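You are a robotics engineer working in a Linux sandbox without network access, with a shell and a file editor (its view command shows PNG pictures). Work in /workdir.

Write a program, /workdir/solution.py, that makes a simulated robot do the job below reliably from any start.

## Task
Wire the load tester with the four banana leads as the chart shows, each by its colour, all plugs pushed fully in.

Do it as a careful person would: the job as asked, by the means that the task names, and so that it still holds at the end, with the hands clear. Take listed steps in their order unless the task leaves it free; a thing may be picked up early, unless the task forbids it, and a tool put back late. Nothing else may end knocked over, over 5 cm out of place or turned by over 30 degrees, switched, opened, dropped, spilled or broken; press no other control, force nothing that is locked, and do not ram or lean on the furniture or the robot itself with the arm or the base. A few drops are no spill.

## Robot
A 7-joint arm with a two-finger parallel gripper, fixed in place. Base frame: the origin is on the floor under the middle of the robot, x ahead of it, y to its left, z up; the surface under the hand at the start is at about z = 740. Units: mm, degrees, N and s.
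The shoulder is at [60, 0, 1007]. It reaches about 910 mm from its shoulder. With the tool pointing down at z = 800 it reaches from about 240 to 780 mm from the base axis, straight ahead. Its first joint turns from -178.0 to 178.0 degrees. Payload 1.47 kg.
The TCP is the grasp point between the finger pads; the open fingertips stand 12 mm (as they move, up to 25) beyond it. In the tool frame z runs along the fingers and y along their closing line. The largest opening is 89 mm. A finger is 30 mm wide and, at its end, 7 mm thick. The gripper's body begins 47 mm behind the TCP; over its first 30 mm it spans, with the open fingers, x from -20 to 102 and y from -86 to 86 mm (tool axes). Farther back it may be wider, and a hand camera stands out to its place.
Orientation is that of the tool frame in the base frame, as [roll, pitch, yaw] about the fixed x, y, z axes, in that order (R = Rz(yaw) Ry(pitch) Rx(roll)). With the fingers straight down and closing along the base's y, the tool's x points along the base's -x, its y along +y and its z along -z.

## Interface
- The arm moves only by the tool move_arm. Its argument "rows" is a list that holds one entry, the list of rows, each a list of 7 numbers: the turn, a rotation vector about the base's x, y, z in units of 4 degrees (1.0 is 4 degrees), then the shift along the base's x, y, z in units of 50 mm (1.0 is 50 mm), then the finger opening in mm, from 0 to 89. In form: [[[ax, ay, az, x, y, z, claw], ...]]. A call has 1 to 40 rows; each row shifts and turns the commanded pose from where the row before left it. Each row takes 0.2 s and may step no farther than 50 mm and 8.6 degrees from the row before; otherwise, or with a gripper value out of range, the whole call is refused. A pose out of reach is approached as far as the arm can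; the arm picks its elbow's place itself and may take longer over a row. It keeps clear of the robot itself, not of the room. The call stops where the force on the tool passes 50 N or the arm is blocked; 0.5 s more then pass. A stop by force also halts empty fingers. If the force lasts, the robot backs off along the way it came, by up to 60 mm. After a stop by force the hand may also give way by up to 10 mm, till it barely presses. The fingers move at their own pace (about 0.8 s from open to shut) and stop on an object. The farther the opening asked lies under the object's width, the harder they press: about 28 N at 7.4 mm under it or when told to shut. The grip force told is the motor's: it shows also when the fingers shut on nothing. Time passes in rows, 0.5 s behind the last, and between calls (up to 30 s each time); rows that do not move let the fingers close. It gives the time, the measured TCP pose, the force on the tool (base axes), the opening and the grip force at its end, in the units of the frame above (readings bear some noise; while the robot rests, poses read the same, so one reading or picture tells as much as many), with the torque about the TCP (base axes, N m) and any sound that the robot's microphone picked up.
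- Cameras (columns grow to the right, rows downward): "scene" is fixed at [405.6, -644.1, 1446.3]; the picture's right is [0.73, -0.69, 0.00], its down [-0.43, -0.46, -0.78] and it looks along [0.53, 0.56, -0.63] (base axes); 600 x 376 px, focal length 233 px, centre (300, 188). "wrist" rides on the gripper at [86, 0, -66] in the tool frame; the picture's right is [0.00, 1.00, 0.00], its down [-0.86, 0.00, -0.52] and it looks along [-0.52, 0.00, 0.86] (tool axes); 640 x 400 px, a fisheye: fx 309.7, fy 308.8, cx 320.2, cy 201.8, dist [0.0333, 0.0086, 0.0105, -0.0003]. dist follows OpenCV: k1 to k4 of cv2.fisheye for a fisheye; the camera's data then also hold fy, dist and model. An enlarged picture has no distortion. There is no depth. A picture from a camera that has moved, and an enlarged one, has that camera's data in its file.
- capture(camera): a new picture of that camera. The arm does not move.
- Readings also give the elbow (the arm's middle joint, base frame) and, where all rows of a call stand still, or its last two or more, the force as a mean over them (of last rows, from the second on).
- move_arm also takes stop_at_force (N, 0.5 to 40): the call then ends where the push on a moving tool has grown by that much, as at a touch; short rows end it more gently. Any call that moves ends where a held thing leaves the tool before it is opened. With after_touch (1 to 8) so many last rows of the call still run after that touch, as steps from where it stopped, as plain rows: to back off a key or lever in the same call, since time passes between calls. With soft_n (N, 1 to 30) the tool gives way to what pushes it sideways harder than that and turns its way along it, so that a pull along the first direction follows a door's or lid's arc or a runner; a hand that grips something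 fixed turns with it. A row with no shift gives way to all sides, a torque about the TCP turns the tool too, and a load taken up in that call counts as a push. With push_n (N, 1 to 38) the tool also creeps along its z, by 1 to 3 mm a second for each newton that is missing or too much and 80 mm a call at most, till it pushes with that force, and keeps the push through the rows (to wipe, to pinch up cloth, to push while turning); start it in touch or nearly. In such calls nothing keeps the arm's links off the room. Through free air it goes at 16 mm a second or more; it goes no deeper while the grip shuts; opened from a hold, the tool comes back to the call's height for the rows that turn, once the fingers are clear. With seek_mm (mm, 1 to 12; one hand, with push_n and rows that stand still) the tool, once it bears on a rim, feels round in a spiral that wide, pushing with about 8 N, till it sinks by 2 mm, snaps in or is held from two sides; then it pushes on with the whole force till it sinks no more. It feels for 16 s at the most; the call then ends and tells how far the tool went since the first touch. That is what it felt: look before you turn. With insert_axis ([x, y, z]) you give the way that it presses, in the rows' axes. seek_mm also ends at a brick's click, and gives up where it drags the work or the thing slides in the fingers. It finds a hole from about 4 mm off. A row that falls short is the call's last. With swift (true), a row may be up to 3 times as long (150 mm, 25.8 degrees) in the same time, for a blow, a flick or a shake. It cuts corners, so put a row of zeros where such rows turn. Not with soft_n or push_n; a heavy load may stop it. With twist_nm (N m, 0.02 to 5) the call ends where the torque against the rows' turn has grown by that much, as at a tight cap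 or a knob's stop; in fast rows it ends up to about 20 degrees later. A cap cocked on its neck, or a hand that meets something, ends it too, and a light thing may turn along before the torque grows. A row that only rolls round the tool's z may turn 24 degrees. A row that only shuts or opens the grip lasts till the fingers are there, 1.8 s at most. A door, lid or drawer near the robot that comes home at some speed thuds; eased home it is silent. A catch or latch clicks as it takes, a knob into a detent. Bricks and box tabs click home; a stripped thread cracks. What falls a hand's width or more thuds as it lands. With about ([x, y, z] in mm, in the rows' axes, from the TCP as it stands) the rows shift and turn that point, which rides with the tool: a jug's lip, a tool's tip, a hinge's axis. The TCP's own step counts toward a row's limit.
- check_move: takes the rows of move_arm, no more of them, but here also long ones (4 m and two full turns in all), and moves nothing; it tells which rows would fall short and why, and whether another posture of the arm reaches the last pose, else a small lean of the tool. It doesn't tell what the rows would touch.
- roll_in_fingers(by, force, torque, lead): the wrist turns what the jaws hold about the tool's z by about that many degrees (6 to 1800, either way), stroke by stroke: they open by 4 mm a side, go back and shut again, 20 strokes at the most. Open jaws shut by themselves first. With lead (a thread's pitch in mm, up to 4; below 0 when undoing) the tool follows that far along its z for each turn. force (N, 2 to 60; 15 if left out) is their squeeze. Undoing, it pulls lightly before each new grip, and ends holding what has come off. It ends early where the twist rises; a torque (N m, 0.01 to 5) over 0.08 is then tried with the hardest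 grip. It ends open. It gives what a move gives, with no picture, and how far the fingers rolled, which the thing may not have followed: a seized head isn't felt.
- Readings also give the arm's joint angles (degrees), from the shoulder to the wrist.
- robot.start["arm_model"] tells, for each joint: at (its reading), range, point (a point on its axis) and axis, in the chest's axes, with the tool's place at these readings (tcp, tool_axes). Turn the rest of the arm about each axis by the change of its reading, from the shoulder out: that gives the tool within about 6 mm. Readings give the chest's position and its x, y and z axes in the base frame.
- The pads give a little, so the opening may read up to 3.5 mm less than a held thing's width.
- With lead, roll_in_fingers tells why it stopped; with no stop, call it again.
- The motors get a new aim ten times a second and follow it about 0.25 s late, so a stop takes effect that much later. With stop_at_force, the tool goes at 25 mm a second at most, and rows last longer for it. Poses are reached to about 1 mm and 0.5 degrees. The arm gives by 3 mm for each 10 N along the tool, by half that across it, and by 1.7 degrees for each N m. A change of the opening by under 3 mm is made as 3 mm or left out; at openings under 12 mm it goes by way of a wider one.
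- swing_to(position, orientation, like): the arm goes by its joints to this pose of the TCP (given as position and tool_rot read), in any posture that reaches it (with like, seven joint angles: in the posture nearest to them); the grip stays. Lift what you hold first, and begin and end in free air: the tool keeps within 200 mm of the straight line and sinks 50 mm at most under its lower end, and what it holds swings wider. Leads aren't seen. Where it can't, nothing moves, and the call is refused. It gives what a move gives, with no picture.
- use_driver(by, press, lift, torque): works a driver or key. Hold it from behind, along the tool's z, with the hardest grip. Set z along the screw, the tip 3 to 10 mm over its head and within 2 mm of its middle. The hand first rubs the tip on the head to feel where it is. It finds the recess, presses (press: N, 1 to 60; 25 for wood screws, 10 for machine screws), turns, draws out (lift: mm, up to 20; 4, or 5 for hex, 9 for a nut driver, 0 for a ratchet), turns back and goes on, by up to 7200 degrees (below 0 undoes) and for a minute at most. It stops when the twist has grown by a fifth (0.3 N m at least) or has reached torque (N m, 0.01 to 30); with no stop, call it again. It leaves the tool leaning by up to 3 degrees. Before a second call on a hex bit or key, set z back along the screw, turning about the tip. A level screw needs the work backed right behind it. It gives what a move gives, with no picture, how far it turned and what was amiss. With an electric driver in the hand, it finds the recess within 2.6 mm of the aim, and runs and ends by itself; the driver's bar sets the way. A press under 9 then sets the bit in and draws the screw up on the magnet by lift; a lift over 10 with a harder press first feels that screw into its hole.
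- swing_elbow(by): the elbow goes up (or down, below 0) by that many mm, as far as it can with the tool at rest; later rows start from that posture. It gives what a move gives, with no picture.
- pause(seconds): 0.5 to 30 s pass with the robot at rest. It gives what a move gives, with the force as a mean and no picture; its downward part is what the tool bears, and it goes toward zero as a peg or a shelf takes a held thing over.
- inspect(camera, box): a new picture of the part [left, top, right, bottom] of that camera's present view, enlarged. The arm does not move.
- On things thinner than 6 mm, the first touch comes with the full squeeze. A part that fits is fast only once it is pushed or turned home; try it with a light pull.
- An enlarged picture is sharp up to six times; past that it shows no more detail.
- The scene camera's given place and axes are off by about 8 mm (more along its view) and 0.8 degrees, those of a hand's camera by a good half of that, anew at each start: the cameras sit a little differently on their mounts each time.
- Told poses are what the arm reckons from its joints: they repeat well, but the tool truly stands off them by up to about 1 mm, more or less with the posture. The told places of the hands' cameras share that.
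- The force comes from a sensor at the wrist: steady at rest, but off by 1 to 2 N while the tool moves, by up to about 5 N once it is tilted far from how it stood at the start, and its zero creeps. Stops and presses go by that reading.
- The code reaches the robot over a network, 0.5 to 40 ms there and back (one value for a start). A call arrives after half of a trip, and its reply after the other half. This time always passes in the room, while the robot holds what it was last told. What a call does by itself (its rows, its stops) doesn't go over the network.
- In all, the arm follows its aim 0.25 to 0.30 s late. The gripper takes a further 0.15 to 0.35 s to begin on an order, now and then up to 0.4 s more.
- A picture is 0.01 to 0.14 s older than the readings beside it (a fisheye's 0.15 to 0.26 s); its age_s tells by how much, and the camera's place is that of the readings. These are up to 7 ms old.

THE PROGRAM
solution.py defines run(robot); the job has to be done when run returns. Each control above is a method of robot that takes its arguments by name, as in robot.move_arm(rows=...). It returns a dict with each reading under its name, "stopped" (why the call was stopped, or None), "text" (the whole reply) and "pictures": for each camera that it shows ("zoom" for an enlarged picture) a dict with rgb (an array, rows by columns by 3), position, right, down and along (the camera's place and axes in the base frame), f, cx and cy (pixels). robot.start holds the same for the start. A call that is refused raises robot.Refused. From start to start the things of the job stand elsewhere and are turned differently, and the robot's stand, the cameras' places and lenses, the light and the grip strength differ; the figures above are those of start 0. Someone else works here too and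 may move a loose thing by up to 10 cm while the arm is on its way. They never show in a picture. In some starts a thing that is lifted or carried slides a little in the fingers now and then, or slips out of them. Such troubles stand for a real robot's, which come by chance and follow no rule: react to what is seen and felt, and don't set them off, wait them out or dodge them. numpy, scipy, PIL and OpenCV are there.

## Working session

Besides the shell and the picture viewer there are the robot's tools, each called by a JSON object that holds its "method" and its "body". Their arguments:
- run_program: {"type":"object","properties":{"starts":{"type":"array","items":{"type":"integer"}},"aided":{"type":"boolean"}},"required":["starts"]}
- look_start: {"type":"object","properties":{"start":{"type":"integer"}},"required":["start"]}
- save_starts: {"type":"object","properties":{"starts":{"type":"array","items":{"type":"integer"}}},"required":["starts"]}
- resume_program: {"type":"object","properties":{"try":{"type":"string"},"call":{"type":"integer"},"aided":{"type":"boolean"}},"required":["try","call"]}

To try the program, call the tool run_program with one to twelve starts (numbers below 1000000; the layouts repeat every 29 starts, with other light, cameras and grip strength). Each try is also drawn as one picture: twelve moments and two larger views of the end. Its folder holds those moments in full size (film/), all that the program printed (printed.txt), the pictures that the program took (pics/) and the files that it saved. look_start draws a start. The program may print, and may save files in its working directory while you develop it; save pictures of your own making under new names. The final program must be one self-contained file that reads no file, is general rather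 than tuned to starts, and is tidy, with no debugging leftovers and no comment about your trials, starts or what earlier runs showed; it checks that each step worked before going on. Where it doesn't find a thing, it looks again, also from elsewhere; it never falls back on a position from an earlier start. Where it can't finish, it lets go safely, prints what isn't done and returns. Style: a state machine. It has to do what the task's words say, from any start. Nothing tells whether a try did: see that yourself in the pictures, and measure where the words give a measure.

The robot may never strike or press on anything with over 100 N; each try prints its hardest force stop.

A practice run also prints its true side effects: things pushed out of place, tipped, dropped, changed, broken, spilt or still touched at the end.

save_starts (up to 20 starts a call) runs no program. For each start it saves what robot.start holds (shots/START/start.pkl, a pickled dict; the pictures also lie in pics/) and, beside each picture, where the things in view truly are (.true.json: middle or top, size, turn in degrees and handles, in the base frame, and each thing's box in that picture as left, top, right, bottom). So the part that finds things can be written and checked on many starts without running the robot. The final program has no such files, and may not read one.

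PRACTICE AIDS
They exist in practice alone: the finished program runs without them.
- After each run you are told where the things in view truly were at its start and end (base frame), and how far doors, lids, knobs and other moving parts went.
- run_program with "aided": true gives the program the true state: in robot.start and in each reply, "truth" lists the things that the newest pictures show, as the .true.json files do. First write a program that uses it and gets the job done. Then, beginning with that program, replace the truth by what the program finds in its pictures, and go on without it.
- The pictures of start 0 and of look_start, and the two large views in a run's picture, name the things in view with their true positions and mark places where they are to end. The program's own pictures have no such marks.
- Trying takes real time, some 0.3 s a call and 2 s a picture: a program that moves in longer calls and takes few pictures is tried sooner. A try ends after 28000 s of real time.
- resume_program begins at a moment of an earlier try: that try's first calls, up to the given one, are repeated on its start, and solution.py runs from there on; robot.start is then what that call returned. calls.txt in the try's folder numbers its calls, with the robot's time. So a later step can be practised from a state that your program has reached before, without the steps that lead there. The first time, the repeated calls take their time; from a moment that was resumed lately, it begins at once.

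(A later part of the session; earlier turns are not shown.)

View /workdir/v/x1.png

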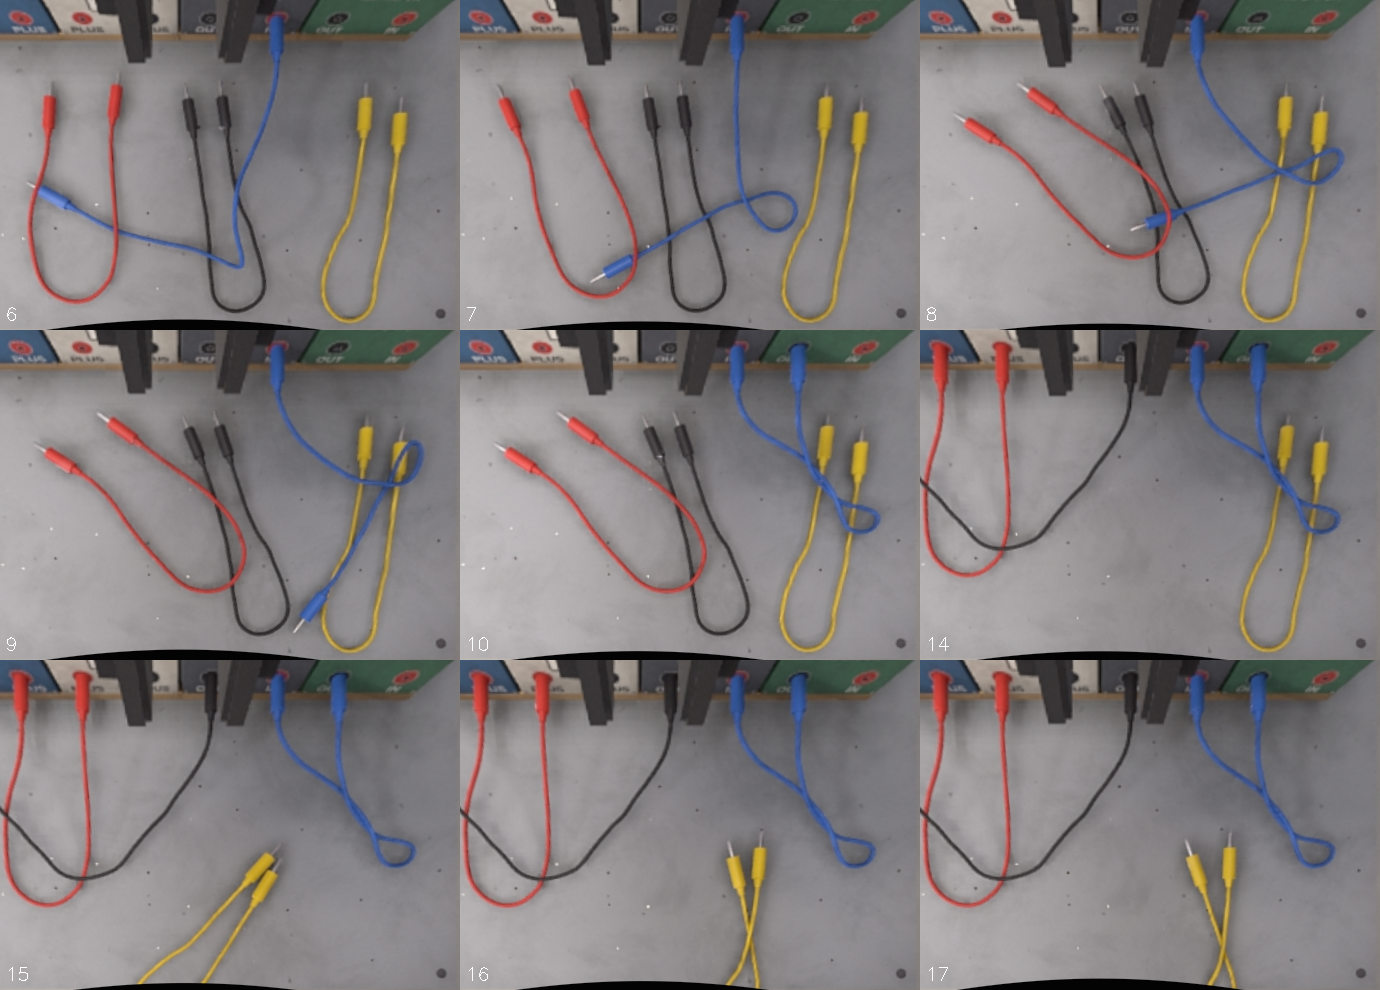

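View /workdir/v/x.png

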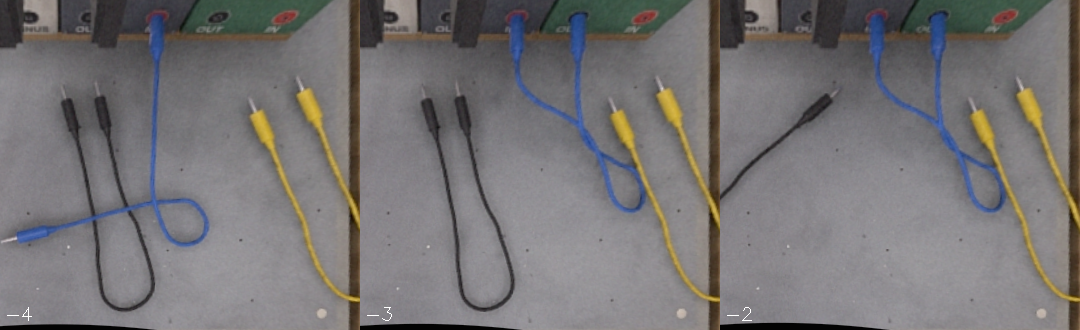

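```bash
cd /workdir && ls && wc -l src/*.py solution.py && cat src/a_base.py
```

```text
b.sh
build.py
callno.py
cl.py
dev.py
e1.py
e2.py
e3.py
e4.py
ed.py
geo.py
lay.py
lib0.py
lib1.py
lint.py
log.txt
mont.py
ov.py
p1.py
p2.py
p3.py
p4.py
p5.py
p6.py
p7.py
p8.py
pics
rs.py
runs
seq.py
seq2.py
shots
sm.py
solution.py
solution_017.py
solution_020.py
solution_021.py
solution_023.py
solution_025.py
solution_026.py
src
src_v1
src_v2
src_v3
src_v4
start0
t1.py
t10.py
t11.py
t12.py
t13.py
t14.py
t15.py
t16.py
t17.py
t18.py
t19.py
t2.py
t20.py
t21.py
t3.py
t4.py
t5.py
t6.py
t7.py
t8.py
t9.py
testers.json
tile.py
v
   241 src/a_base.py
   154 src/b_tester.py
   201 src/c_plugs.py
    73 src/d_held.py
    87 src/e_plan.py
   657 src/f_job.py
     5 src/trace.py
    30 src/x_gather.py
    21 src/x_shape.py
  1418 solution.py
  2887 total
"""Wire the load tester with the four banana leads as its chart shows.

Lengths are in mm, angles in degrees, forces in N. The tester's frame has its origin on the floor under the
middle of the front panel; u points into the panel, v along it to the left, z up.
"""
import itertools
from collections import Counter
from dataclasses import dataclass

import cv2
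import numpy as np
from scipy import ndimage
from scipy.optimize import least_squares, minimize
from scipy.spatial.transform import Rotation

UP = np.array([0.0, 0.0, 1.0])
COLOURS = ("red", "yellow", "blue", "black")

# The tester: four modules in a row with two sockets each.
TABLE_Z = 740.0
SOCKET_HEIGHT = 40.0
TESTER_HEIGHT = 92.0
MODULE_V = (172.5, 57.5, -57.5, -172.5)
SOCKET_V = (202.5, 142.5, 87.5, 27.5, -27.5, -87.5, -142.5, -202.5)
RED_SOCKETS = (1, 2, 5, 7)
MAT_HALF_WIDTH = 275.0   # without its rim
FAR_BACK = -256.0        # the least u at which the hand works

# A plug, along its axis from its middle.
PLUG_RADIUS = 6.0
PIN_TIP, BODY_FRONT, BODY_REAR, BOOT_END = 28.5, 11.0, -20.0, -28.0
PIN_LENGTH = PIN_TIP - BODY_FRONT
LEAD_LENGTH = 440.0      # to the middle of the other plug
LANE = 36.0              # the room that a lying plug needs to either side

# The hand.
FINGER_REACH = 25.4      # from the TCP to the tips of the nearly shut fingers
FINGER_HALF_WIDTH = 15.0
KNUCKLE = 17.0           # a finger's thickness at the height of the sockets
READY_OPENING = 20.0
# Where along a plug the fingers may take it, and how awkward that is. Only the first three do for plugging it in.
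GRASP_SPOTS = {-11.5: 0, -15.0: 5, -18.5: 10, -24.0: 36, -28.0: 40, -34.0: 55, -44.0: 80,
               -3.0: 38, 5.0: 42, 13.0: 50, 21.0: 58, 30.0: 66}
BEST_SPOT = -11.5
SKEWS = range(-40, 41, 4)   # of the hand against what it takes


# ---------------------------------------------------------------- geometry

def turn(axis, degrees):
    return Rotation.from_euler(axis, degrees, degrees=True).as_matrix()


def turn_by(vector):
    return Rotation.from_rotvec(np.radians(vector)).as_matrix()


def turn_between(start, goal):
    """The rotation vector that takes one orientation to another."""
    return np.degrees(Rotation.from_matrix(goal @ start.T).as_rotvec())


def hand_axes(heading, lean=0.0):
    """Fingers down and leaning forward, with the hand's camera behind them."""
    return turn("z", heading) @ turn("y", -lean) @ np.diag([-1.0, 1.0, -1.0])


def wrap(degrees):
    return (degrees + 180.0) % 360.0 - 180.0


def ramp(value, low, high):
    return np.clip((value - low) / (high - low), 0.0, 1.0)


def direction(degrees):
    return np.array([np.cos(np.radians(degrees)), np.sin(np.radians(degrees))])


class Tester:
    """Where the tester stands; converts between its frame and the base frame."""

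    def __init__(self, x, y, heading, table=TABLE_Z):
        self.origin = np.array([x, y, 0.0])
        self.heading = heading
        self.table = table
        self.axes = turn("z", heading)

    def world(self, u, v, z):
        return self.origin + np.stack(np.broadcast_arrays(u, v, z), -1) @ self.axes.T

    def local(self, point):
        return (point - self.origin) @ self.axes

    def socket(self, index):
        return self.world(0.0, SOCKET_V[index], self.table + SOCKET_HEIGHT)


class View:
    """A picture with its camera. `mount` corrects the told camera: a turn and a shift in its own axes."""

    def __init__(self, picture, mount=np.zeros(6), on_hand=True):
        self.picture = picture
        self.on_hand = on_hand
        self.rgb = picture["rgb"]
        told = np.array([picture["right"], picture["down"], picture["along"]], float).T
        self.axes = told @ turn_by(mount[:3])
        self.place = np.array(picture["position"], float) + told @ mount[3:]
        self.focal = np.array([picture["f"], picture.get("fy", picture["f"])])
        self.centre = np.array([picture["cx"], picture["cy"]])
        self.fisheye = picture.get("model") == "fisheye"

    def pixels(self, points):
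        seen = (points - self.place) @ self.axes
        flat, depth = seen[..., :2], seen[..., 2:]
        if self.fisheye:
            radius = np.maximum(np.linalg.norm(flat, axis=-1, keepdims=True), 1e-9)
            angle = np.arctan2(radius, depth)
            bent = angle * np.polyval([*self.picture["dist"][::-1], 1.0], angle ** 2)
            return flat / radius * bent * self.focal + self.centre
        return flat / np.maximum(depth, 1e-6) * self.focal + self.centre

    def shows(self, points):
        """Whether points are inside the picture and clear of the nearly shut fingers."""
        seen = (points - self.place) @ self.axes
        size = np.array(self.rgb.shape[1::-1])
        pixels = self.pixels(points)
        inside = (seen[..., 2] > 20) & ((pixels > 0) & (pixels < size - 1)).all(-1)
        if self.on_hand:
            below = seen[..., 1] - 0.11 * seen[..., 2]
            inside &= (below < 0) | (np.abs(seen[..., 0]) > 0.2 * seen[..., 2] + 0.7 * below)
        return inside

    def sample(self, points, image=None):
        """The picture's colours (or those of an image made from it) at a grid of points in the room."""
        image = self.rgb.astype(np.float32) if image is None else image
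        return cv2.remap(image, self.pixels(points).astype(np.float32), None, cv2.INTER_LINEAR)


# ---------------------------------------------------------------- the arm

class Kinematics:
    """The arm's own model, used to choose a posture in which the wrist can turn freely at the tester."""

    def __init__(self, start):
        model = start["arm_model"]
        chest = np.array(start["chest position"])
        self.zero = np.array(model["at"])
        self.axis = np.array(model["axis"]) / np.linalg.norm(model["axis"], axis=1)[:, None]
        self.point = np.array(model["point"]) + chest
        self.tcp = np.array(model["tcp"]) + chest
        self.tool = np.array(model["tool_axes"]).T
        self.limits = np.array(model["range"]) + [5.0, -5.0]

    def forward(self, joints):
        axes, shift = np.eye(3), np.zeros(3)
        for step, point in zip(turn_by(self.axis * (joints - self.zero)[:, None]), self.point):
            shift = shift + axes @ (point - step @ point)
            axes = axes @ step
        return axes @ self.tcp + shift, axes @ self.tool

    def posture(self, position, axes):
        """Joint angles for a pose, with the elbow up and the last joint on its positive side, and their miss."""
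        def miss(joints):
            place, turned = self.forward(joints)
            return np.r_[place - position, 5 * turn_between(axes, turned),
                         0.01 * joints[2], 0.002 * (joints[6] - 90)]
        guess = [np.degrees(np.arctan2(position[1], position[0] - self.point[1, 0])), 25, 0, 100, 0, 50, 130]
        low, high = self.limits.T.copy()
        low[3] = 15.0
        fit = least_squares(miss, np.clip(guess, low + 1, high - 1), bounds=(low, high), max_nfev=60)
        return fit.x, np.linalg.norm(fit.fun[:6])


class Arm:
    """Moves to absolute poses by keeping track of the commanded one."""

    def __init__(self, robot):
        self.robot = robot
        self.opening = min(89.0, robot.start["grip_width"])
        self.mount = np.zeros(6)
        self.take(robot.start)
        self.aim, self.aim_axes = self.position, self.axes

    def take(self, reply):
        self.position = np.array(reply["position"], float)
        self.axes = turn("xyz", reply["tool_rot"])
        self.force = np.array(reply.get("mean force", reply["force"]), float)
        self.width = reply["grip_width"]
        self.joints = np.array(reply["joint angles"], float)
        self.stopped = reply.get("stopped")
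        self.snapped = any(line.startswith("heard") and ("snap" in line or "click" in line)
                           for line in reply.get("text", "").splitlines())

    def move(self, position=None, axes=None, opening=None, step=30.0, rest=0, **options):
        """A straight move followed by `rest` still rows. Returns whether it ran to its end."""
        position = self.aim if position is None else position
        axes = self.aim_axes if axes is None else axes
        self.opening = self.opening if opening is None else opening
        shift, swing = position - self.aim, turn_between(self.aim_axes, axes)
        count = int(np.ceil(np.clip(max(np.linalg.norm(shift) / step, np.linalg.norm(swing) / 7), 1, 40 - rest)))
        row = [*map(float, swing / count / 4), *map(float, shift / count / 50), float(self.opening)]
        self.take(self.robot.move_arm(rows=[[row] * count + [[0.0] * 6 + row[6:]] * rest], **options))
        if np.linalg.norm(self.position - position) > 12 and not (self.stopped or "push_n" in options):
            self.stopped = "fell short"
        if self.stopped or "push_n" in options:
            self.aim, self.aim_axes = self.position, self.axes
        else:
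            self.aim, self.aim_axes = position, axes
        trace("   move", position.round(1), "err", (self.position - position).round(1), turn_between(axes, self.axes).round(1), "F", self.force, "w", self.width, "J", self.joints[[2, 5, 6]], (self.stopped or "")[:70], "SNAP" * self.snapped)
        return not self.stopped

    def on_aim(self):
        """Whether the arm stands where it was told to."""
        return (np.linalg.norm(self.aim - self.position) < 4
                and np.linalg.norm(turn_between(self.axes, self.aim_axes)) < 2.5)

    def creep(self, position, axes, force, step=5.0):
        """A slow move that ends at a touch. Returns whether it got there; one stop alone may be noise."""
        return any(self.move(position, axes, step=step, stop_at_force=force) for _ in range(2)) and self.on_aim()

    def settle(self, position, axes):
        """Moves to a pose and trims the command until the arm reads that pose."""
        self.move(position, axes, step=15, rest=1)
        for _ in range(3):
            if self.stopped or not 0.45 < np.linalg.norm(position - self.position) < 4:
                break
            self.move(self.aim + 0.8 * (position - self.position),
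                      turn_by(0.8 * turn_between(self.axes, axes)) @ self.aim_axes, rest=1)

    def swing(self, position, axes, joints):
        orientation = Rotation.from_matrix(axes).as_euler("xyz", degrees=True)
        self.take(self.robot.swing_to(position=position.tolist(), orientation=orientation.tolist(),
                                      like=joints.tolist()))
        self.aim, self.aim_axes = (self.position, self.axes) if self.stopped else (position, axes)

    def look(self, box=None):
        """A picture of the hand's camera, or an enlarged part of it."""
        if box is None:
            return View(self.robot.capture(camera="wrist")["pictures"]["wrist"], self.mount)
        return View(self.robot.inspect(camera="wrist", box=box)["pictures"]["zoom"], self.mount)
```

```bash
cd /workdir && cat src/f_job.py | head -520
```

```text
# ---------------------------------------------------------------- the job

class Job:
    """A state machine: each state does one step, checks it and returns the next state."""

    MAX_PICKS = 50
    LOOKOUTS = ((-120, 0, 260), (-70, 0, 260), (-110, 170, 220), (-110, -170, 220))

    def __init__(self, robot):
        self.robot = robot
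        self.arm = Arm(robot)
        self.kinematics = Kinematics(robot.start)
        self.tester = None
        self.sightings = []
        self.wiring = None
        self.filled = set()            # sockets that hold a plug
        self.home = set()              # sockets whose plug was seen fully in
        self.presses = Counter()
        self.failures = Counter()
        self.moved_aside = Counter()
        self.drawn_out = Counter()
        self.picks = 0
        self.mirages = []              # supposed plugs that a close look did not bear out
        self.tried = []                # places where a grip has not done the job
        self.overview = self.cables = None
        self.plug = self.grip = self.socket = self.lane = self.hold = self.hole = self.gap = None
        self.crossing = None           # where along the plug or its cable another lead lies over it
        self.eye = None                # the camera's place in the tool frame
        self.table_felt = None
        self.aims = 0                  # tries at the present socket with the present hold
        self.rim_hits = 0

    def run(self):
        state = self.find_tester
        try:
            while state:
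                trace("==", state.__name__)
                state = state()
        except self.robot.Refused as refusal:
            print("A move was refused:", refusal)
            self.let_go()
        self.report()

    # ---- helpers

    def pose(self, place, height, angle=0.0, lean=0.0):
        """A pose of the TCP at a place (u, v) and a height over the table."""
        return (self.tester.world(*place, self.tester.table + height),
                hand_axes(self.tester.heading + angle, lean))

    def rise(self, height):
        """Goes straight up by feel. A cable that rides up on the fingers is slackened toward the panel."""
        arm = self.arm
        for _ in range(6):
            lift = self.tester.table + height - arm.position[2]
            if lift < 5 or arm.move(arm.position + lift * UP, step=5, stop_at_force=4):
                return
            trace("HOOKED")
            slack = np.clip(-60 - self.tester.local(arm.position)[0], 0, 25)
            arm.move(arm.position + slack * self.tester.axes[:, 0], step=5, stop_at_force=6)

    def travel(self, place, height, angle=0.0, lean=0.0):
        """Goes to a pose above the tester's height, from wherever the hand is."""
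        arm = self.arm
        self.rise(120)
        for _ in range(2):
            arm.move(*self.pose(place, height, angle, lean), opening=READY_OPENING, step=45, rest=2)
            if arm.stopped or arm.on_aim():
                return
            trace("RESYNC")
            arm.aim, arm.aim_axes = arm.position, arm.axes

    def swing_to(self, position, axes):
        """Goes to a pose in the posture that leaves the joints the most play."""
        joints, miss = self.kinematics.posture(position, axes)
        if miss > 2:
            return False
        try:
            self.arm.swing(position, axes, joints)
        except self.robot.Refused:
            return False
        trace("SWING", self.arm.joints)
        return self.arm.move(opening=READY_OPENING, rest=4)

    def tip_pose(self, place, clearance, angle, lean):
        """The pose with the pads' lower ends over a place, their lowest corner a clearance over the table."""
        cos, sin = direction(lean)
        return self.pose(place - 20 * sin * direction(angle),
                         clearance + FINGER_REACH * cos + FINGER_HALF_WIDTH * sin, angle, lean)

    def has_room(self, place, angle, opening=READY_OPENING):
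        """Whether the hand can reach down to the table here, turned so, clear of the tester and its plugs."""
        cos, sin = direction(angle)
        outline = np.array([[21, 56], [3, 57 + 0.45 * opening], [-110, 30]])
        if place[0] + (outline @ [cos, abs(sin)]).max() > -4:
            return False
        x, y, _ = self.tester.world(*place, 0.0) - self.kinematics.point[1]
        wrist_turn = wrap(self.tester.heading - np.degrees(np.arctan2(y, x))) + angle
        return wrist_turn > -13 and angle < 176 and not count_within(
            seated_outlines(self.filled), place - 2 * direction(angle), angle,
            FINGER_HALF_WIDTH + 4.5, opening / 2 + KNUCKLE + 2)

    def lean_to_reach(self, place, height, angle, leans=(5.0, 9.0, 13.0)):
        """The least of the leans at which the arm reaches a pose."""
        return next((lean for lean in leans
                     if self.kinematics.posture(*self.pose(place, height, angle, lean))[1] < 0.5), leans[-1])

    def easiest_grip(self, spots, neighbours, effort):
        """The grip with room that is least askew and takes the least further effort; None if there is none.
        Closing fingers turn what lies askew between them."""
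        def cost(option):
            skew, grip = option
            return abs(skew) + effort(grip) + 30 * sum(np.linalg.norm(grip.place - place) < 12 for place in self.tried)

        options = [(skew, Grip(along, place, (heading + 180 * reverse + skew + 90) % 360 - 90,
                               READY_OPENING + 34 * abs(direction(skew)[1]), reverse))
                   for (along, place, heading), reverse, skew in itertools.product(spots, (False, True), SKEWS)]
        for _, grip in sorted(options, key=cost):
            if self.has_room(grip.place, grip.angle, grip.opening) and not count_within(
                    neighbours, grip.place, grip.angle, FINGER_HALF_WIDTH + 1, grip.opening / 2 + 7):
                return grip
        return None

    def plug_grip(self, plug, table):
        """A grip on a plug, off its axis if that keeps a finger off its neighbour."""
        def effort(grip):
            aside = abs(offsets(grip.place, plug.place, plug.angle)[1])
            return 36 * grip.reverse + GRASP_SPOTS[grip.along] + 3.5 * aside

        spots = [(along, plug.point(along, across), plug.angle) for along in GRASP_SPOTS for across in (0, -3.5, 3.5)]
        return self.easiest_grip(spots, table.other_plugs(plug), effort)

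    def cable_grip(self, plug, behind=0.0):
        """A grip on a plug's cable, behind a place along it, where no other cable lies under the fingers."""
        spots = list(self.overview.cable(plug)) if self.trust(plug) > 0.6 else []
        dots = np.vstack(list(self.obstacles(self.overview, plug).values()))
        for _, place, _ in spots:
            dots = dots[np.linalg.norm(dots - place, axis=1) > 8]

        def effort(grip):
            hits = count_within(dots, grip.place, grip.angle, FINGER_HALF_WIDTH + 2, grip.opening / 2 + 9)
            return 12 * np.log1p(hits) - 0.3 * grip.along + 0.1 * abs(grip.angle) + max(0.0, -200 - grip.place[0])

        spots = [(along, place, angle) for along, place, angle in spots if along < behind and place[0] > FAR_BACK]
        return self.easiest_grip(spots, self.overview.other_plugs(plug), effort)

    def touch_down(self, grip, lean):
        """Lowers the open fingers till they touch; tells how high over the table they then stand."""
        arm = self.arm
        above = self.tip_pose(grip.place, 15, grip.angle, lean)
        if np.linalg.norm((arm.position - above[0])[:2]) < 6 and arm.creep(*above, force=8):
            arm.settle(*above)
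            for force in (3, 4):
                arm.move(arm.aim - 20 * UP, step=2, stop_at_force=force)
                if arm.position[2] < above[0][2] - 14:
                    break
        stand = arm.position[2] - above[0][2] + 15
        trace("stand", round(stand, 1))
        arm.move(arm.position + (1.0 if stand < 2.2 else 0.3) * UP)
        return stand

    def drag(self, position, axes=None, force=7):
        """Moves what is held; if a cable grows taut on the way, eases it again. Returns whether it got there."""
        arm = self.arm
        start = arm.aim
        if arm.move(position, axes, step=10, stop_at_force=force):
            return True
        trace("TAUT")
        way = start - arm.position
        arm.move(arm.position + way * min(1.0, 2 * force / max(1.0, np.linalg.norm(way))), step=5)
        return False

    def other_end(self):
        """The v of the present lead's seated plug, as a list that is empty if there is none."""
        return [SOCKET_V[socket] for socket in self.filled if self.wiring[socket] == self.plug.colour]

    def tow_goal(self, grip, distance):
        """Where a held cable draws its plug along by a distance, or as far as the bench and the lead allow."""
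        goals = np.array(list(itertools.product(np.arange(FAR_BACK, max(grip.place[0], -200), 5), range(-275, 276, 5))))
        gain = np.linalg.norm(goals - self.plug.place, axis=1) + grip.along
        merit = np.minimum(gain, distance) - 0.4 * np.linalg.norm(goals - grip.place, axis=1) - 0.15 * goals[:, 0]
        for end in self.other_end():
            span = np.linalg.norm(goals - [BOOT_END - BODY_FRONT, end], axis=1) - BOOT_END
            merit -= 5 * np.maximum(0, span + 25 - (LEAD_LENGTH + grip.along))
        return next((goal for goal in goals[np.argsort(-merit)] if self.has_room(goal, grip.angle)), grip.place)

    def tow(self, grip, distance):
        arm = self.arm
        goal = self.tow_goal(grip, distance)
        trace("TOW", grip, round(distance), goal)
        self.tried.append(grip.place)
        lean = self.lean_to_reach(grip.place, 45, grip.angle)
        self.travel(grip.place, 125, grip.angle, lean)
        arm.move(*self.tip_pose(grip.place, 52, grip.angle, lean), opening=grip.opening)
        if self.touch_down(grip, lean) < 5.5:
            arm.move(opening=0.0, rest=3)
            trace("TOW width", arm.width)
            arm.move(arm.aim + 12 * UP)
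            self.drag(self.tip_pose(goal, 14, grip.angle, lean)[0])
            arm.move(opening=READY_OPENING, rest=4)

    def choose(self, loose):
        """Sets the next plug and its socket, or the lane to which it has to make way."""
        colour, lanes = next_lead(loose, self.wiring, self.filled, self.failures)
        empty = [socket for socket, wanted in enumerate(self.wiring) if wanted == colour and socket not in self.filled]
        self.plug, self.socket = first_move([plug for plug in loose if plug.colour == colour], empty)
        self.lane = None
        middle = np.mean([SOCKET_V[socket] for socket in empty])
        trace("plan", colour, self.socket, [(loose[i].colour, round(loose[i].place[1]), round(v)) for i, v in lanes.items()])
        for i, v in sorted(lanes.items(), key=lambda item: -abs(item[1] - middle)):
            plug = loose[i]
            hemmed = plug.place[0] > -48 and any(abs(v - SOCKET_V[socket]) < LANE + 8 for socket in empty)
            free = abs(v) < MAT_HALF_WIDTH and all(abs(v - SOCKET_V[socket]) > LANE - 8 for socket in self.filled)
            tries = self.moved_aside[plug.colour] + self.failures[plug.colour]
            if (v != plug.place[1] or hemmed) and free and tries < 5:
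                self.plug, self.lane = plug, v + 6 * np.sign(v - middle)
                return

    def free_spot(self, here):
        """Where, and with the hand turned how, the held plug is best laid down. One whose cable is caught under
        another lead stays near the place that it came from."""
        here, farthest = (here, 260) if self.crossing is None else (self.grip.place, 75)
        dots = np.vstack(list(self.obstacles(self.overview, self.plug).values()))
        neighbours = self.overview.other_plugs(self.plug)
        spots = []
        for u, v, angle in itertools.product(range(-170, -79, 15), range(-275, 276, 5), (0, 20, -12)):
            turned = (angle + 180 * self.grip.reverse + 90) % 360 - 90
            spot = np.array([u, v], float)
            hand = spot + (self.grip.along - BEST_SPOT) * direction(angle)
            if np.linalg.norm(hand - here) < farthest and self.has_room(hand, turned) and self.has_room(spot, angle):
                cost = 0.4 * np.linalg.norm(hand - here) + abs(angle)
                cost += 25 * np.log1p(count_within(dots, spot + 8 * direction(angle), angle, 32, 21))
                cost += 150 * bool(count_within(neighbours, spot + 8 * direction(angle), angle, 32, 19))
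                cost += max(0.0, np.linalg.norm(self.tester.world(u, v, 0.0)) - 720)
                cost += sum(np.interp(abs(v - end), [30, 70, 260, 320], [60, 0, 0, 200]) for end in self.other_end())
                cost += 0.0 if self.lane is None else 8 * abs(v - self.lane)
                spots.append((cost, *hand, turned))
        _, u, v, turned = min(spots, default=(0, min(here[0], -90), here[1], 175 * self.grip.reverse))
        trace("SET DOWN", round(u), round(v), turned, "" if self.lane is None else "aside")
        return np.array([u, v]), turned

    def obstacles(self, table, plug):
        return {colour: table.obstacles(colour, plug, any(self.wiring[s] == colour for s in self.filled))
                for colour in COLOURS}

    def trust(self, plug):
        """A plug's score, less off the mat, where it may be a seated plug or has misled before; 0 off the bench."""
        if plug.place[0] < -280 or abs(plug.place[1]) > 385:
            return 0.0
        doubts = [mirage.place for mirage in self.mirages if mirage.colour == plug.colour]
        doubts += [(-20, SOCKET_V[socket]) for socket in self.filled if self.wiring[socket] == plug.colour]
        return (plug.score - 0.15 * (abs(plug.place[1]) > MAT_HALF_WIDTH)
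                - 0.25 * sum(np.linalg.norm(plug.place - place) < 18 for place in doubts))

    def likeliest(self, seen, wanted):
        """The most trusted of the plugs seen, each once, and of each colour no more than are wanted."""
        kept = []
        for plug in sorted(seen, key=self.trust, reverse=True):
            alike = [other for other in kept if other.colour == plug.colour]
            if len(alike) < wanted[plug.colour] and self.trust(plug) > 0.4 and not any(map(plug.overlaps, alike)):
                kept.append(plug)
        return kept

    def holding(self):
        return 9.5 < self.arm.width < 13.5

    def start_over(self):
        """Counts a failed try at the present plug and goes back to the survey with empty fingers."""
        trace("FAILED", self.plug.colour, self.arm.width)
        self.failures[self.plug.colour] += 1
        self.arm.move(self.arm.position, opening=max(READY_OPENING, self.arm.opening), rest=3)
        return self.survey

    def take_anew(self):
        """Gives up the present hold; what is still in the fingers is laid down, not dropped."""
        if self.arm.width < 1.5:
            return self.start_over()
        self.failures[self.plug.colour] += 1
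        return self.set_down

    def aim_tip(self, target):
        """The pose that holds the plug square to the panel with its tip at a point."""
        axes = self.tester.axes @ self.hold.axes.T
        return target - axes @ self.hold.tip(), axes

    def tip_depth(self):
        return self.tester.local(self.arm.position + self.arm.axes @ self.hold.tip())[0]

    def push_step(self, advance, load, axes):
        """One step into the panel that gives way sideways and makes up for the arm's sag."""
        inward = self.tester.axes[:, 0]
        sideways = load - inward * (load @ inward)
        self.arm.move(self.arm.aim + advance * (inward + 0.2 * UP) + 0.3 * sideways,
                      turn_by(0.7 * turn_between(self.arm.axes, axes)) @ self.arm.aim_axes, rest=2)

    def push_home(self, zero, axes, strongest):
        """Pushes until the plug has snapped in and sits on its stop. Tells "home", "rim" or "short"."""
        inward = self.tester.axes[:, 0]
        outcome, snapped = "short", False
        for _ in range(45):
            load = self.arm.force - zero
            push, depth = -load @ inward, self.tip_depth()
            snapped |= self.arm.snapped
            trace("  push", self.tester.local(self.arm.position + self.arm.axes @ self.hold.tip()).round(1), (load @ self.tester.axes).round(1), "SNAP" * self.arm.snapped)
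            if snapped and push > 19 and depth > PIN_LENGTH - 0.7:
                outcome = "home"
            elif push > 7 and depth < 2.5 or push > 18 and depth < 6:
                outcome = "rim"
            if outcome != "short" or push > strongest or depth > PIN_LENGTH + 6:
                break
            self.push_step(2.2 if push < 6 else 1.8, load, axes)
        trace("OUTCOME", self.socket, outcome, round(depth, 1), round(push))
        self.arm.move(self.arm.position + 0.5 * inward, axes, rest=2)
        return outcome

    def release(self):
        self.arm.move(opening=READY_OPENING, rest=3)
        self.arm.move(self.arm.aim + 50 * UP - 8 * self.tester.axes[:, 0], step=5, stop_at_force=8)

    def let_go(self):
        try:
            self.arm.move(self.arm.position, self.arm.axes, opening=max(READY_OPENING, self.arm.opening), rest=4)
            if self.tester:
                self.rise(200)
        except self.robot.Refused as refusal:
            print("Could not lift the hand:", refusal)

    def report(self):
        if self.wiring is None:
            print("Not done: the " + ("chart could not be read." if self.tester else "tester was not found."))
            return
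        for socket, colour in enumerate(self.wiring):
            if socket not in self.home:
                state = "was not seen fully in" if socket in self.filled else "is not plugged in"
                print(f"Not done: the {colour} plug for socket {socket + 1} from the left {state}.")
        if len(self.home) == len(self.wiring):
            print("All eight plugs are fully in.")

    # ---- states

    def find_tester(self):
        """Guesses the tester's place from afar and confirms it from above; looks around if that fails."""
        pictures = self.robot.start["pictures"]
        views = [View(pictures["scene"], on_hand=False), View(pictures["wrist"])]
        tried = []
        for bearing in (45, 0, 90, -45, 135, -90):
            rough = next(guess for guess in tester_guesses(views)
                         if all(np.linalg.norm(guess.origin - origin) > 30 for origin in tried))
            tried.append(rough.origin)
            if self.swing_to(rough.world(-190.0, 0.0, TABLE_Z + 340), hand_axes(rough.heading, 10)):
                views.append(self.arm.look())
                tester = match_red_sockets(views[-1], rough)
                self.sightings = sight_sockets(views[-1], tester, 14) if tester else []
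                if len(self.sightings) >= 5:
                    self.tester, self.arm.mount, _ = adjust(self.sightings, tester)
                    return self.read_chart
            if self.swing_to(np.r_[420 * direction(bearing), TABLE_Z + 380], hand_axes(bearing + 20, 10)):
                views.append(self.arm.look())
        return None

    def read_chart(self):
        for place, height, lean in (((-100, 0), 300, 39), ((-100, 0), 300, 33), ((-60, 30), 330, 38),
                                    ((-110, -30), 280, 46), ((-70, 0), 320, 28)):
            self.travel(place, height, lean=lean)
            self.wiring = read_wiring(self.arm.look([130, 90, 510, 270]), self.tester)
            if self.wiring:
                return self.calibrate
        return None

    def calibrate(self):
        """Sights the sockets from several sides, which fixes both the tester and the camera's mount."""
        viewpoints = [((-90, 0), 140, 0, 20), ((-60, -20), 135, 0, -8), ((-60, -20), 135, 70, 0),
                      ((-60, -20), 135, -10, 5)]
        for shift in ((0, 0), (-15, 25), (-25, -25)):
            for place, height, angle, lean in list(viewpoints):
                self.travel(np.add(place, shift), height, angle, lean)
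                seen = sight_sockets(self.arm.look(), self.tester)
                tester, mount, miss = adjust(self.sightings + seen, self.tester)
                trace("FIT", np.round([*tester.origin[:2], tester.heading, tester.table], 3).tolist(), mount.round(3).tolist(), round(miss, 2))
                if len(seen) >= 2 and miss < 0.6:
                    self.tester, self.arm.mount = tester, mount
                    self.sightings += seen
                    viewpoints.remove((place, height, angle, lean))
        return self.survey if len(viewpoints) <= 1 else self.leave

    def survey(self):
        """Finds the loose plugs and picks the one to do next."""
        wanted = Counter(colour for socket, colour in enumerate(self.wiring) if socket not in self.filled)
        self.picks += 1
        if not wanted or self.picks > self.MAX_PICKS:
            return self.verify
        self.home.clear()
        seen, maps = [], []
        for u, v, height in self.LOOKOUTS:
            self.travel((u, v), height, lean=-10)
            if abs(self.arm.joints[2]) > 35:
                self.swing_to(*self.pose((u, v), height, lean=-10))
            maps.append(TableMap(self.arm.look(), self.tester, (-400, -400), (30, 400), 1.0, dark=0.6))
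            seen += [maps[-1].refine(plug) for colour in wanted for plug in maps[-1].plugs(colour)]
            loose = self.likeliest(seen, wanted)
            if sum(self.trust(plug) > 0.7 for plug in loose) == sum(wanted.values()):
                break
        self.overview = maps[0]
        trace("loose", [(p.colour, p.place.round().tolist(), round(p.angle), round(float(p.score), 2)) for p in loose])
        within_reach = [plug for plug in loose if self.plug_grip(plug, self.overview) or self.cable_grip(plug)]
        if not within_reach:
            return self.verify
        self.choose(within_reach)
        return self.look_closely

    def look_closely(self):
        """Confirms and measures the chosen plug from near by, with the cables around it."""
        grip = self.plug_grip(self.plug, self.overview)
        angle = grip.angle if grip else 0.0
        lean = self.lean_to_reach(self.plug.point(10), 125, angle, (0.0, 4.0, 8.0, 14.0))
        place = self.plug.place
        for aside in (0, 35, -35):
            spot = self.plug.point(-5) + (15 - 2 * lean) * direction(angle) + aside * direction(angle + 90)
            self.travel(spot, 125, angle, lean)
            table = TableMap(self.arm.look([190, 20, 450, 280]), self.tester, place - 75, place + 75, 0.5)
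            near = [plug for plug in table.plugs(self.plug.colour)
                    if np.linalg.norm(plug.place - place) < 25 and plug.score > 0.58]
            if near:
                break
        else:
            self.mirages.append(self.plug)
            return self.start_over()
        self.plug = table.refine(min(near, key=lambda plug: np.linalg.norm(plug.place - place)))
        trace("plug", self.plug.colour, self.plug.place.round(1), round(self.plug.angle, 1), round(self.plug.score, 2))
        self.cables = np.vstack(list(self.obstacles(table, self.plug).values()))
        self.grip = self.plug_grip(self.plug, table)
        self.crossing = min((along for along in self.overview.crossings(self.plug) if along > -150), default=None)
        way = abs((SOCKET_V[self.socket] if self.lane is None else self.lane) - self.plug.place[1])
        if self.crossing is not None and way > 70 and self.drawn_out[self.plug.colour] < 5:
            return self.draw_out
        return self.grasp

    def draw_out(self):
        """Pulls the plug out from under another lead, which would catch it on its way."""
        grip = self.cable_grip(self.plug, behind=self.crossing - 20)
        if not grip:
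            return self.grasp
        self.drawn_out[self.plug.colour] += 1
        self.tow(grip, PIN_TIP - self.crossing + 15)
        return self.survey

    def draw_free(self):
        """Pulls a plug that the fingers cannot get at into the open."""
        grip = self.cable_grip(self.plug)
        if grip:
            self.tow(grip, 45)
        return self.start_over()

    def sweep(self, grip, lean):
        """Pushes the cables off a plug with shut fingers that pass just over it. Gives the way they came."""
        arm = self.arm
        offset = landing_offset(self.cables, grip.place, grip.angle,
                                lambda spot: self.has_room(spot, grip.angle, 0.0), self.failures[self.plug.colour])
        trace("SWEEP", offset.round())
        over_plug = 2 * PLUG_RADIUS + 1.2
        arm.move(*self.tip_pose(grip.place + offset, 60, grip.angle, lean), opening=0.0, rest=3)
        arm.creep(*self.tip_pose(grip.place + offset, over_plug, grip.angle, lean), force=5)
        position, _ = self.tip_pose(grip.place, over_plug, grip.angle, lean)
        arm.move(np.r_[position[:2], arm.position[2]], step=4, stop_at_force=10)
        arm.move(opening=grip.opening, rest=4)
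        return offset

    def grasp(self):
        """Takes the plug by its body and draws it clear of the cables and plugs above it."""
        arm, plug, grip = self.arm, self.plug, self.grip
        if not grip or self.failures[plug.colour] % 4 == 3:
            return self.draw_free
        lean = self.lean_to_reach(grip.place, 45, grip.angle)
        back = plug.point(PIN_TIP)[0] + 44
        hits = count_within(self.cables, grip.place, grip.angle, FINGER_HALF_WIDTH + 2, grip.opening / 2 + 8)
        trace("grasp at", grip.along, "angle", round(grip.angle), "REVERSE" * grip.reverse, "lean", lean, "opening", round(grip.opening), "hits", hits, "aside", round(offsets(grip.place, plug.place, plug.angle)[1], 1))
        if hits > 12:
            offset = self.sweep(grip, lean)
            back = max(back, min(60.0, 25 - min(0.0, offset @ direction(plug.angle)), grip.place[0] + 210))
        else:
            arm.move(*self.tip_pose(grip.place, 52, grip.angle, lean), opening=grip.opening)
        stand = self.touch_down(grip, lean)
        if stand < 5.5:
            arm.move(opening=0.0, rest=3)
        if not (self.holding() or abs(grip.along) > -BOOT_END and 1.5 < arm.width < 12):
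            self.tried.append(grip.place)
            return self.start_over()
        self.table_felt = self.tester.table + (stand if stand < 2.2 else 0.0)
        level = turn("z", self.tester.heading + grip.angle + 180 * grip.reverse)
        middle = self.tester.world(*grip.place, self.table_felt + PLUG_RADIUS) - grip.along * level[:, 0]
        self.hold = Hold(arm.axes.T @ (middle - arm.position) * [1, 0, 1], arm.axes.T @ level)
        self.aims = self.rim_hits = 0
        if self.lane is not None:
            self.moved_aside[plug.colour] += 1
        if back > 0:
            way = level[:, 0] + self.tester.axes[:, 0] * (1.0 if abs(plug.angle) < 70 else 3.0)
            self.drag(arm.aim + 8 * UP - back * way / np.linalg.norm(way))
        firm = not grip.reverse and BODY_REAR < grip.along <= BEST_SPOT and stand < 2.2 and lean < 10
        return self.carry if firm and self.lane is None else self.set_down

    def carry(self):
        """Lifts the plug over the others and brings it before its socket."""
        arm = self.arm
        position, axes = self.aim_tip(self.tester.socket(self.socket) - 32 * self.tester.axes[:, 0] + 24 * UP)
        for goal, turned in ((np.r_[arm.aim[:2], position[2]], None), (position, axes)):
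            if not self.drag(goal, turned, force=18):
                self.crossing = 0.0
                return self.take_anew()
            if not self.holding():
                return self.take_anew()
        return self.align

    def align(self):
        """Sees pin and socket in one picture through the gap between the fingers."""
        arm = self.arm
        self.aims += 1
        socket = self.tester.socket(self.socket) + (self.table_felt - self.tester.table) * UP
        for standoff in (16.5, 14.5, 19, 16) if self.aims <= 5 else ():
```

```bash
cd /workdir && sed -n 520,660p src/f_job.py; ls runs/025_start45; grep -n "fell short" runs/025_start45/log.txt | head -40
```

```text
        for standoff in (16.5, 14.5, 19, 16) if self.aims <= 5 else ():
            arm.move(*self.aim_tip(socket - standoff * self.tester.axes[:, 0]), step=10, rest=2)
            if not self.holding():
                break
            view = arm.look([254, 228, 386, 360])
            hold, clarity = fit_hold(view, arm.position, arm.axes, self.hold)
            hole, roundness = find_socket(view, self.tester, socket, 4, 5.0)
            trace("ALIGN", self.socket, "tip", self.tester.local(arm.position + arm.axes @ hold.tip()).round(1), "hole", self.tester.local(hole).round(1), round(roundness, 2), "felt z", socket[2].round(1), "hold", hold.middle.round(1))
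            if clarity < 0.52:
                continue
            tipped = np.linalg.norm(turn_between(self.hold.axes, hold.axes))
            self.hold = hold
            if not hold.fit_to_plug_in():
                break
            if roundness > 0.5 and tipped < 3:
                self.hole = hole + (0.4, 1.0, -0.4, 0.4, 0.4)[self.rim_hits] * UP
                self.eye = arm.axes.T @ (view.place - arm.position)
                return self.feel
        return self.take_anew()

    def feel(self):
        """Touches the panel above the hole with the pin, as the picture does not tell how far off its tip is."""
        arm = self.arm
        inward = self.tester.axes[:, 0]
        position, axes = self.aim_tip(self.hole - 8 * inward + 9 * UP)
        arm.move(position, axes, step=10, rest=3)
        zero = arm.force
        arm.move(position + 20 * inward, step=1.5, stop_at_force=3)
        arm.move(arm.aim + 0.8 * inward, rest=2)
        while (zero - arm.force) @ inward < 1.5:
            if self.tip_depth() > 12 or not self.holding() or not arm.move(arm.aim + inward, rest=2):
                arm.move(position, step=5)
                return self.take_anew()
        error = self.tip_depth()
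        trace("FEEL", round(error, 1), round((zero - arm.force) @ inward, 1))
        sight = self.hold.tip() - self.eye
        self.hold = Hold(self.hold.middle - sight * error / (inward @ arm.axes @ sight), self.hold.axes)
        arm.move(arm.position - 4 * inward, step=4)
        return self.insert if abs(error) < 3 else self.align

    def insert(self):
        """Leads the pin into the hole and pushes it home."""
        arm = self.arm
        inward = self.tester.axes[:, 0]
        position, axes = self.aim_tip(self.hole - 4 * inward)
        arm.settle(position, axes)
        arm.move(rest=3)
        zero = arm.force
        arm.move(arm.aim + 9 * inward, step=1.5, stop_at_force=3)
        if self.rim_hits >= 2 and self.tip_depth() < 2.5:
            arm.move(rest=3, push_n=5, seek_mm=4, insert_axis=inward.tolist())
            arm.move(axes=axes)
        arm.move(rest=2)
        outcome = self.push_home(zero, axes, strongest=34) if self.holding() else "rim"
        if outcome == "rim":
            self.rim_hits += 1
            arm.move(arm.aim - 10 * inward, step=4)
            return self.align
        self.release()
        self.filled.add(self.socket)
        return self.survey if outcome == "home" else self.check_seat

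    def set_down(self):
        """Lays a plug that is in the way, or badly held, on a free spot with its pin toward the panel."""
        arm = self.arm
        here = self.tester.local(arm.position)[:2]
        spot, turned = self.free_spot(here)
        lean = np.clip(np.degrees(np.arcsin(self.hold.axes[2, 0])) * (-1 if self.grip.reverse else 1), 0, 13)
        if here[0] > -60:
            arm.move(arm.aim - 10 * self.tester.axes[:, 0], step=10)
        clearance = 55 if self.lane is None else 20
        self.rise(clearance + FINGER_REACH)
        self.drag(*self.tip_pose(spot, clearance, turned, lean), force=10)
        low = self.tip_pose(spot, 1.0, turned, lean)[0]
        arm.creep(np.r_[arm.aim[:2], low[2]], arm.aim_axes, force=3, step=4)
        arm.move(arm.position + UP, opening=READY_OPENING, rest=4)
        return self.survey

    def seat_gaps(self, sockets):
        """How far the plugs in neighbouring sockets stand out, seen from above."""
        v = np.mean([SOCKET_V[socket] for socket in sockets])
        self.travel((-25, v), 140, lean=3)
        view = self.arm.look([225, 60, 415, 250])
        table = TableMap(view, self.tester, (-75, v - 55), (0, v + 55), 0.25, SOCKET_HEIGHT)
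        return {socket: table.seat_gap(self.wiring[socket], socket) for socket in sockets}

    def needs_press(self, socket, gap, doubted=False):
        """Books a socket as home or empty; tells whether its plug needs a further push."""
        pressed = self.presses[socket]
        if gap is None:
            self.filled.discard(socket)
        elif gap < (2.2 if pressed else 1.0) and (pressed or not doubted):
            self.home.add(socket)
        elif pressed < 3:
            self.socket, self.gap = socket, gap
            return True
        return False

    def check_seat(self):
        gap = self.seat_gaps([self.socket])[self.socket]
        return self.press_home if self.needs_press(self.socket, gap, doubted=True) else self.survey

    def press_home(self):
        """Sets the fingers around the plug's boot, so that they push on its shoulder and cannot slide."""
        arm = self.arm
        self.presses[self.socket] += 1
        level = hand_axes(0, 5).T
        self.hold = Hold(level @ [FINGER_HALF_WIDTH - BODY_REAR, 0, 0] + [0, 0, 17], level)
        depth = PIN_LENGTH - self.gap - 3
        position, axes = self.aim_tip(self.tester.socket(self.socket) + depth * self.tester.axes[:, 0])
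        arm.move(position + 30 * UP, axes)
        if arm.creep(position, axes, force=6):
            arm.settle(position, axes)
            arm.move(rest=3)
            zero = arm.force
            arm.move(opening=7.5, rest=3)
            trace("PRESS width", arm.width)
            self.push_home(zero, axes, strongest=28 + 6 * min(self.presses[self.socket], 2))
        self.release()
        return self.check_seat

    def verify(self):
        """Looks once more at every plug that has not been seen home since the hand was last among the leads."""
        count = len(self.filled)
        for module in range(len(MODULE_V)):
            sockets = [socket for socket in (2 * module, 2 * module + 1) if socket in self.filled - self.home]
            for socket, gap in (self.seat_gaps(sockets) if sockets else {}).items():
                if self.needs_press(socket, gap):
                    return self.press_home
        return self.survey if len(self.filled) < count else self.leave

    def leave(self):
        self.travel((-130, 0), 270)
        return None


def run(robot):
    Job(robot).run()
calls.txt
film
film.png
log.txt
pics
printed.txt
solution.py
129:   move [545.9 378.  808.2] err [-7.2 -8.6 -6.4] [-1.3  1.4 -0.2] F [-14.83 -14.47   1.84] w 12.0 J [-10.3  43.7 166.5] fell short 
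324:   move [707.8 217.7 808.1] err [ -5.9 -10.2  -6.5] [-1.   1.  -0.2] F [-14.94 -12.52   0.26] w 12.0 J [-21.5  54.6 140.3] fell short 
413:   move [742.4 174.5 806.2] err [-5.6 -9.7 -4.7] [-1.   1.3 -0.4] F [-12.17 -11.03  -0.33] w 12.0 J [-26.2  59.5 135.5] fell short 
492:   move [504.2 420.  808.4] err [-8.2 -8.4 -6.6] [-1.4  1.3 -0. ] F [-15.37 -15.68   0.95] w 12.0 J [-22.6  43.2 166.2] fell short 
563:   move [665.5 257.7 807.1] err [-6.5 -8.6 -5.3] [-0.9  1.  -0.4] F [-15.39 -14.16   0.92] w 12.0 J [-28.9  53.5 141.2] fell short 
633:   move [789.1 136.2 806.5] err [ -5.6 -10.3  -5.1] [-0.6  1.2 -0.4] F [-15.23 -12.44   0.34] w 12.0 J [ -4.2  71.3 141.9] fell short 
641:   move [ 570.6  199.9 1000.1] err [ 178.2  -56.6 -113.9] [ 8.7 -8.6  0.4] F [0.8 0.  0.4] w 19.5 J [  0.7  98.8 146.1] fell short 
645:   move [790.1  55.2 865.1] err [-30.   68.4  16.7] [-7.1  6.2 -7.2] F [ 0.4 -1.4  0.3] w 19.5 J [  1.8  96.7 142. ] fell short 
658:   move [778.5  39.3 776.2] err [ 9.9  9.4 -4.1] [0.3 0.2 0. ] F [ 0.5 -0.9  0. ] w 12.0 J [  4.2  84.5 125.7] fell short 
663:   move [582.7 250.8 826.5] err [ 2.016e+02 -1.819e+02 -1.000e-01] [0.1 0.9 9.6] F [ 0.5 -0.5  0.2] w 12.0 J [  3.7  89.2 128.6] fell short 
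668:   move [759.3  63.3 822.5] err [27.3 -4.2  3.4] [-0.   0.4  7.4] F [ 0.4 -0.5  0.4] w 12.0 J [  3.6  88.9 130.1] fell short 
675:   move [ 570.6  199.9 1000.1] err [ 201.5 -126.5 -125.3] [ 13.  -10.7   6.5] F [ 0.5 -0.8  0.4] w 19.5 J [  2.7  95.2 133. ] fell short 
690:   move [777.2  39.9 776.2] err [11.7 12.  -4.9] [0. 0. 0.] F [ 0.6 -0.5  0.3] w 11.5 J [  3.5  84.3 129.1] fell short 
695:   move [582.8 250.9 826.5] err [ 202.8 -180.2    0.6] [-0.2  0.6  6.9] F [ 0.3 -0.6  0.5] w 11.5 J [  3.1  88.9 131.7] fell short 
700:   move [752.3  49.2 822.5] err [34.3  8.4  2.7] [-0.1  0.3  5.6] F [ 0.6 -0.7  0.7] w 11.5 J [  3.1  88.9 131.9] fell short 
707:   move [ 570.6  199.9 1000.1] err [ 201.8 -125.9 -124.5] [ 12.3 -10.5   4.7] F [ 0.3 -0.3  0.7] w 19.5 J [  2.  95. 135.] fell short 
711:   move [792.8  57.  865.1] err [-8.1  9.   5.4] [-2.8  2.9  0.3] F [ 0.6 -0.3  0.8] w 19.5 J [  3.5  91.9 133.3] fell short 
771:   move [626.4 295.6 807.9] err [-6.9 -8.4 -5.8] [-1.   1.3 -0.4] F [-14.96 -14.4    2.2 ] w 11.5 J [  2.5  46.  161.2] fell short 
776:   move [614.2 281.9 852.1] err [7.6 8.9 5.5] [ 1.1 -1.4  0.1] F [ 0.7 -0.5  0.3] w 19.5 J [  2.3  49.8 161. ] fell short 
```

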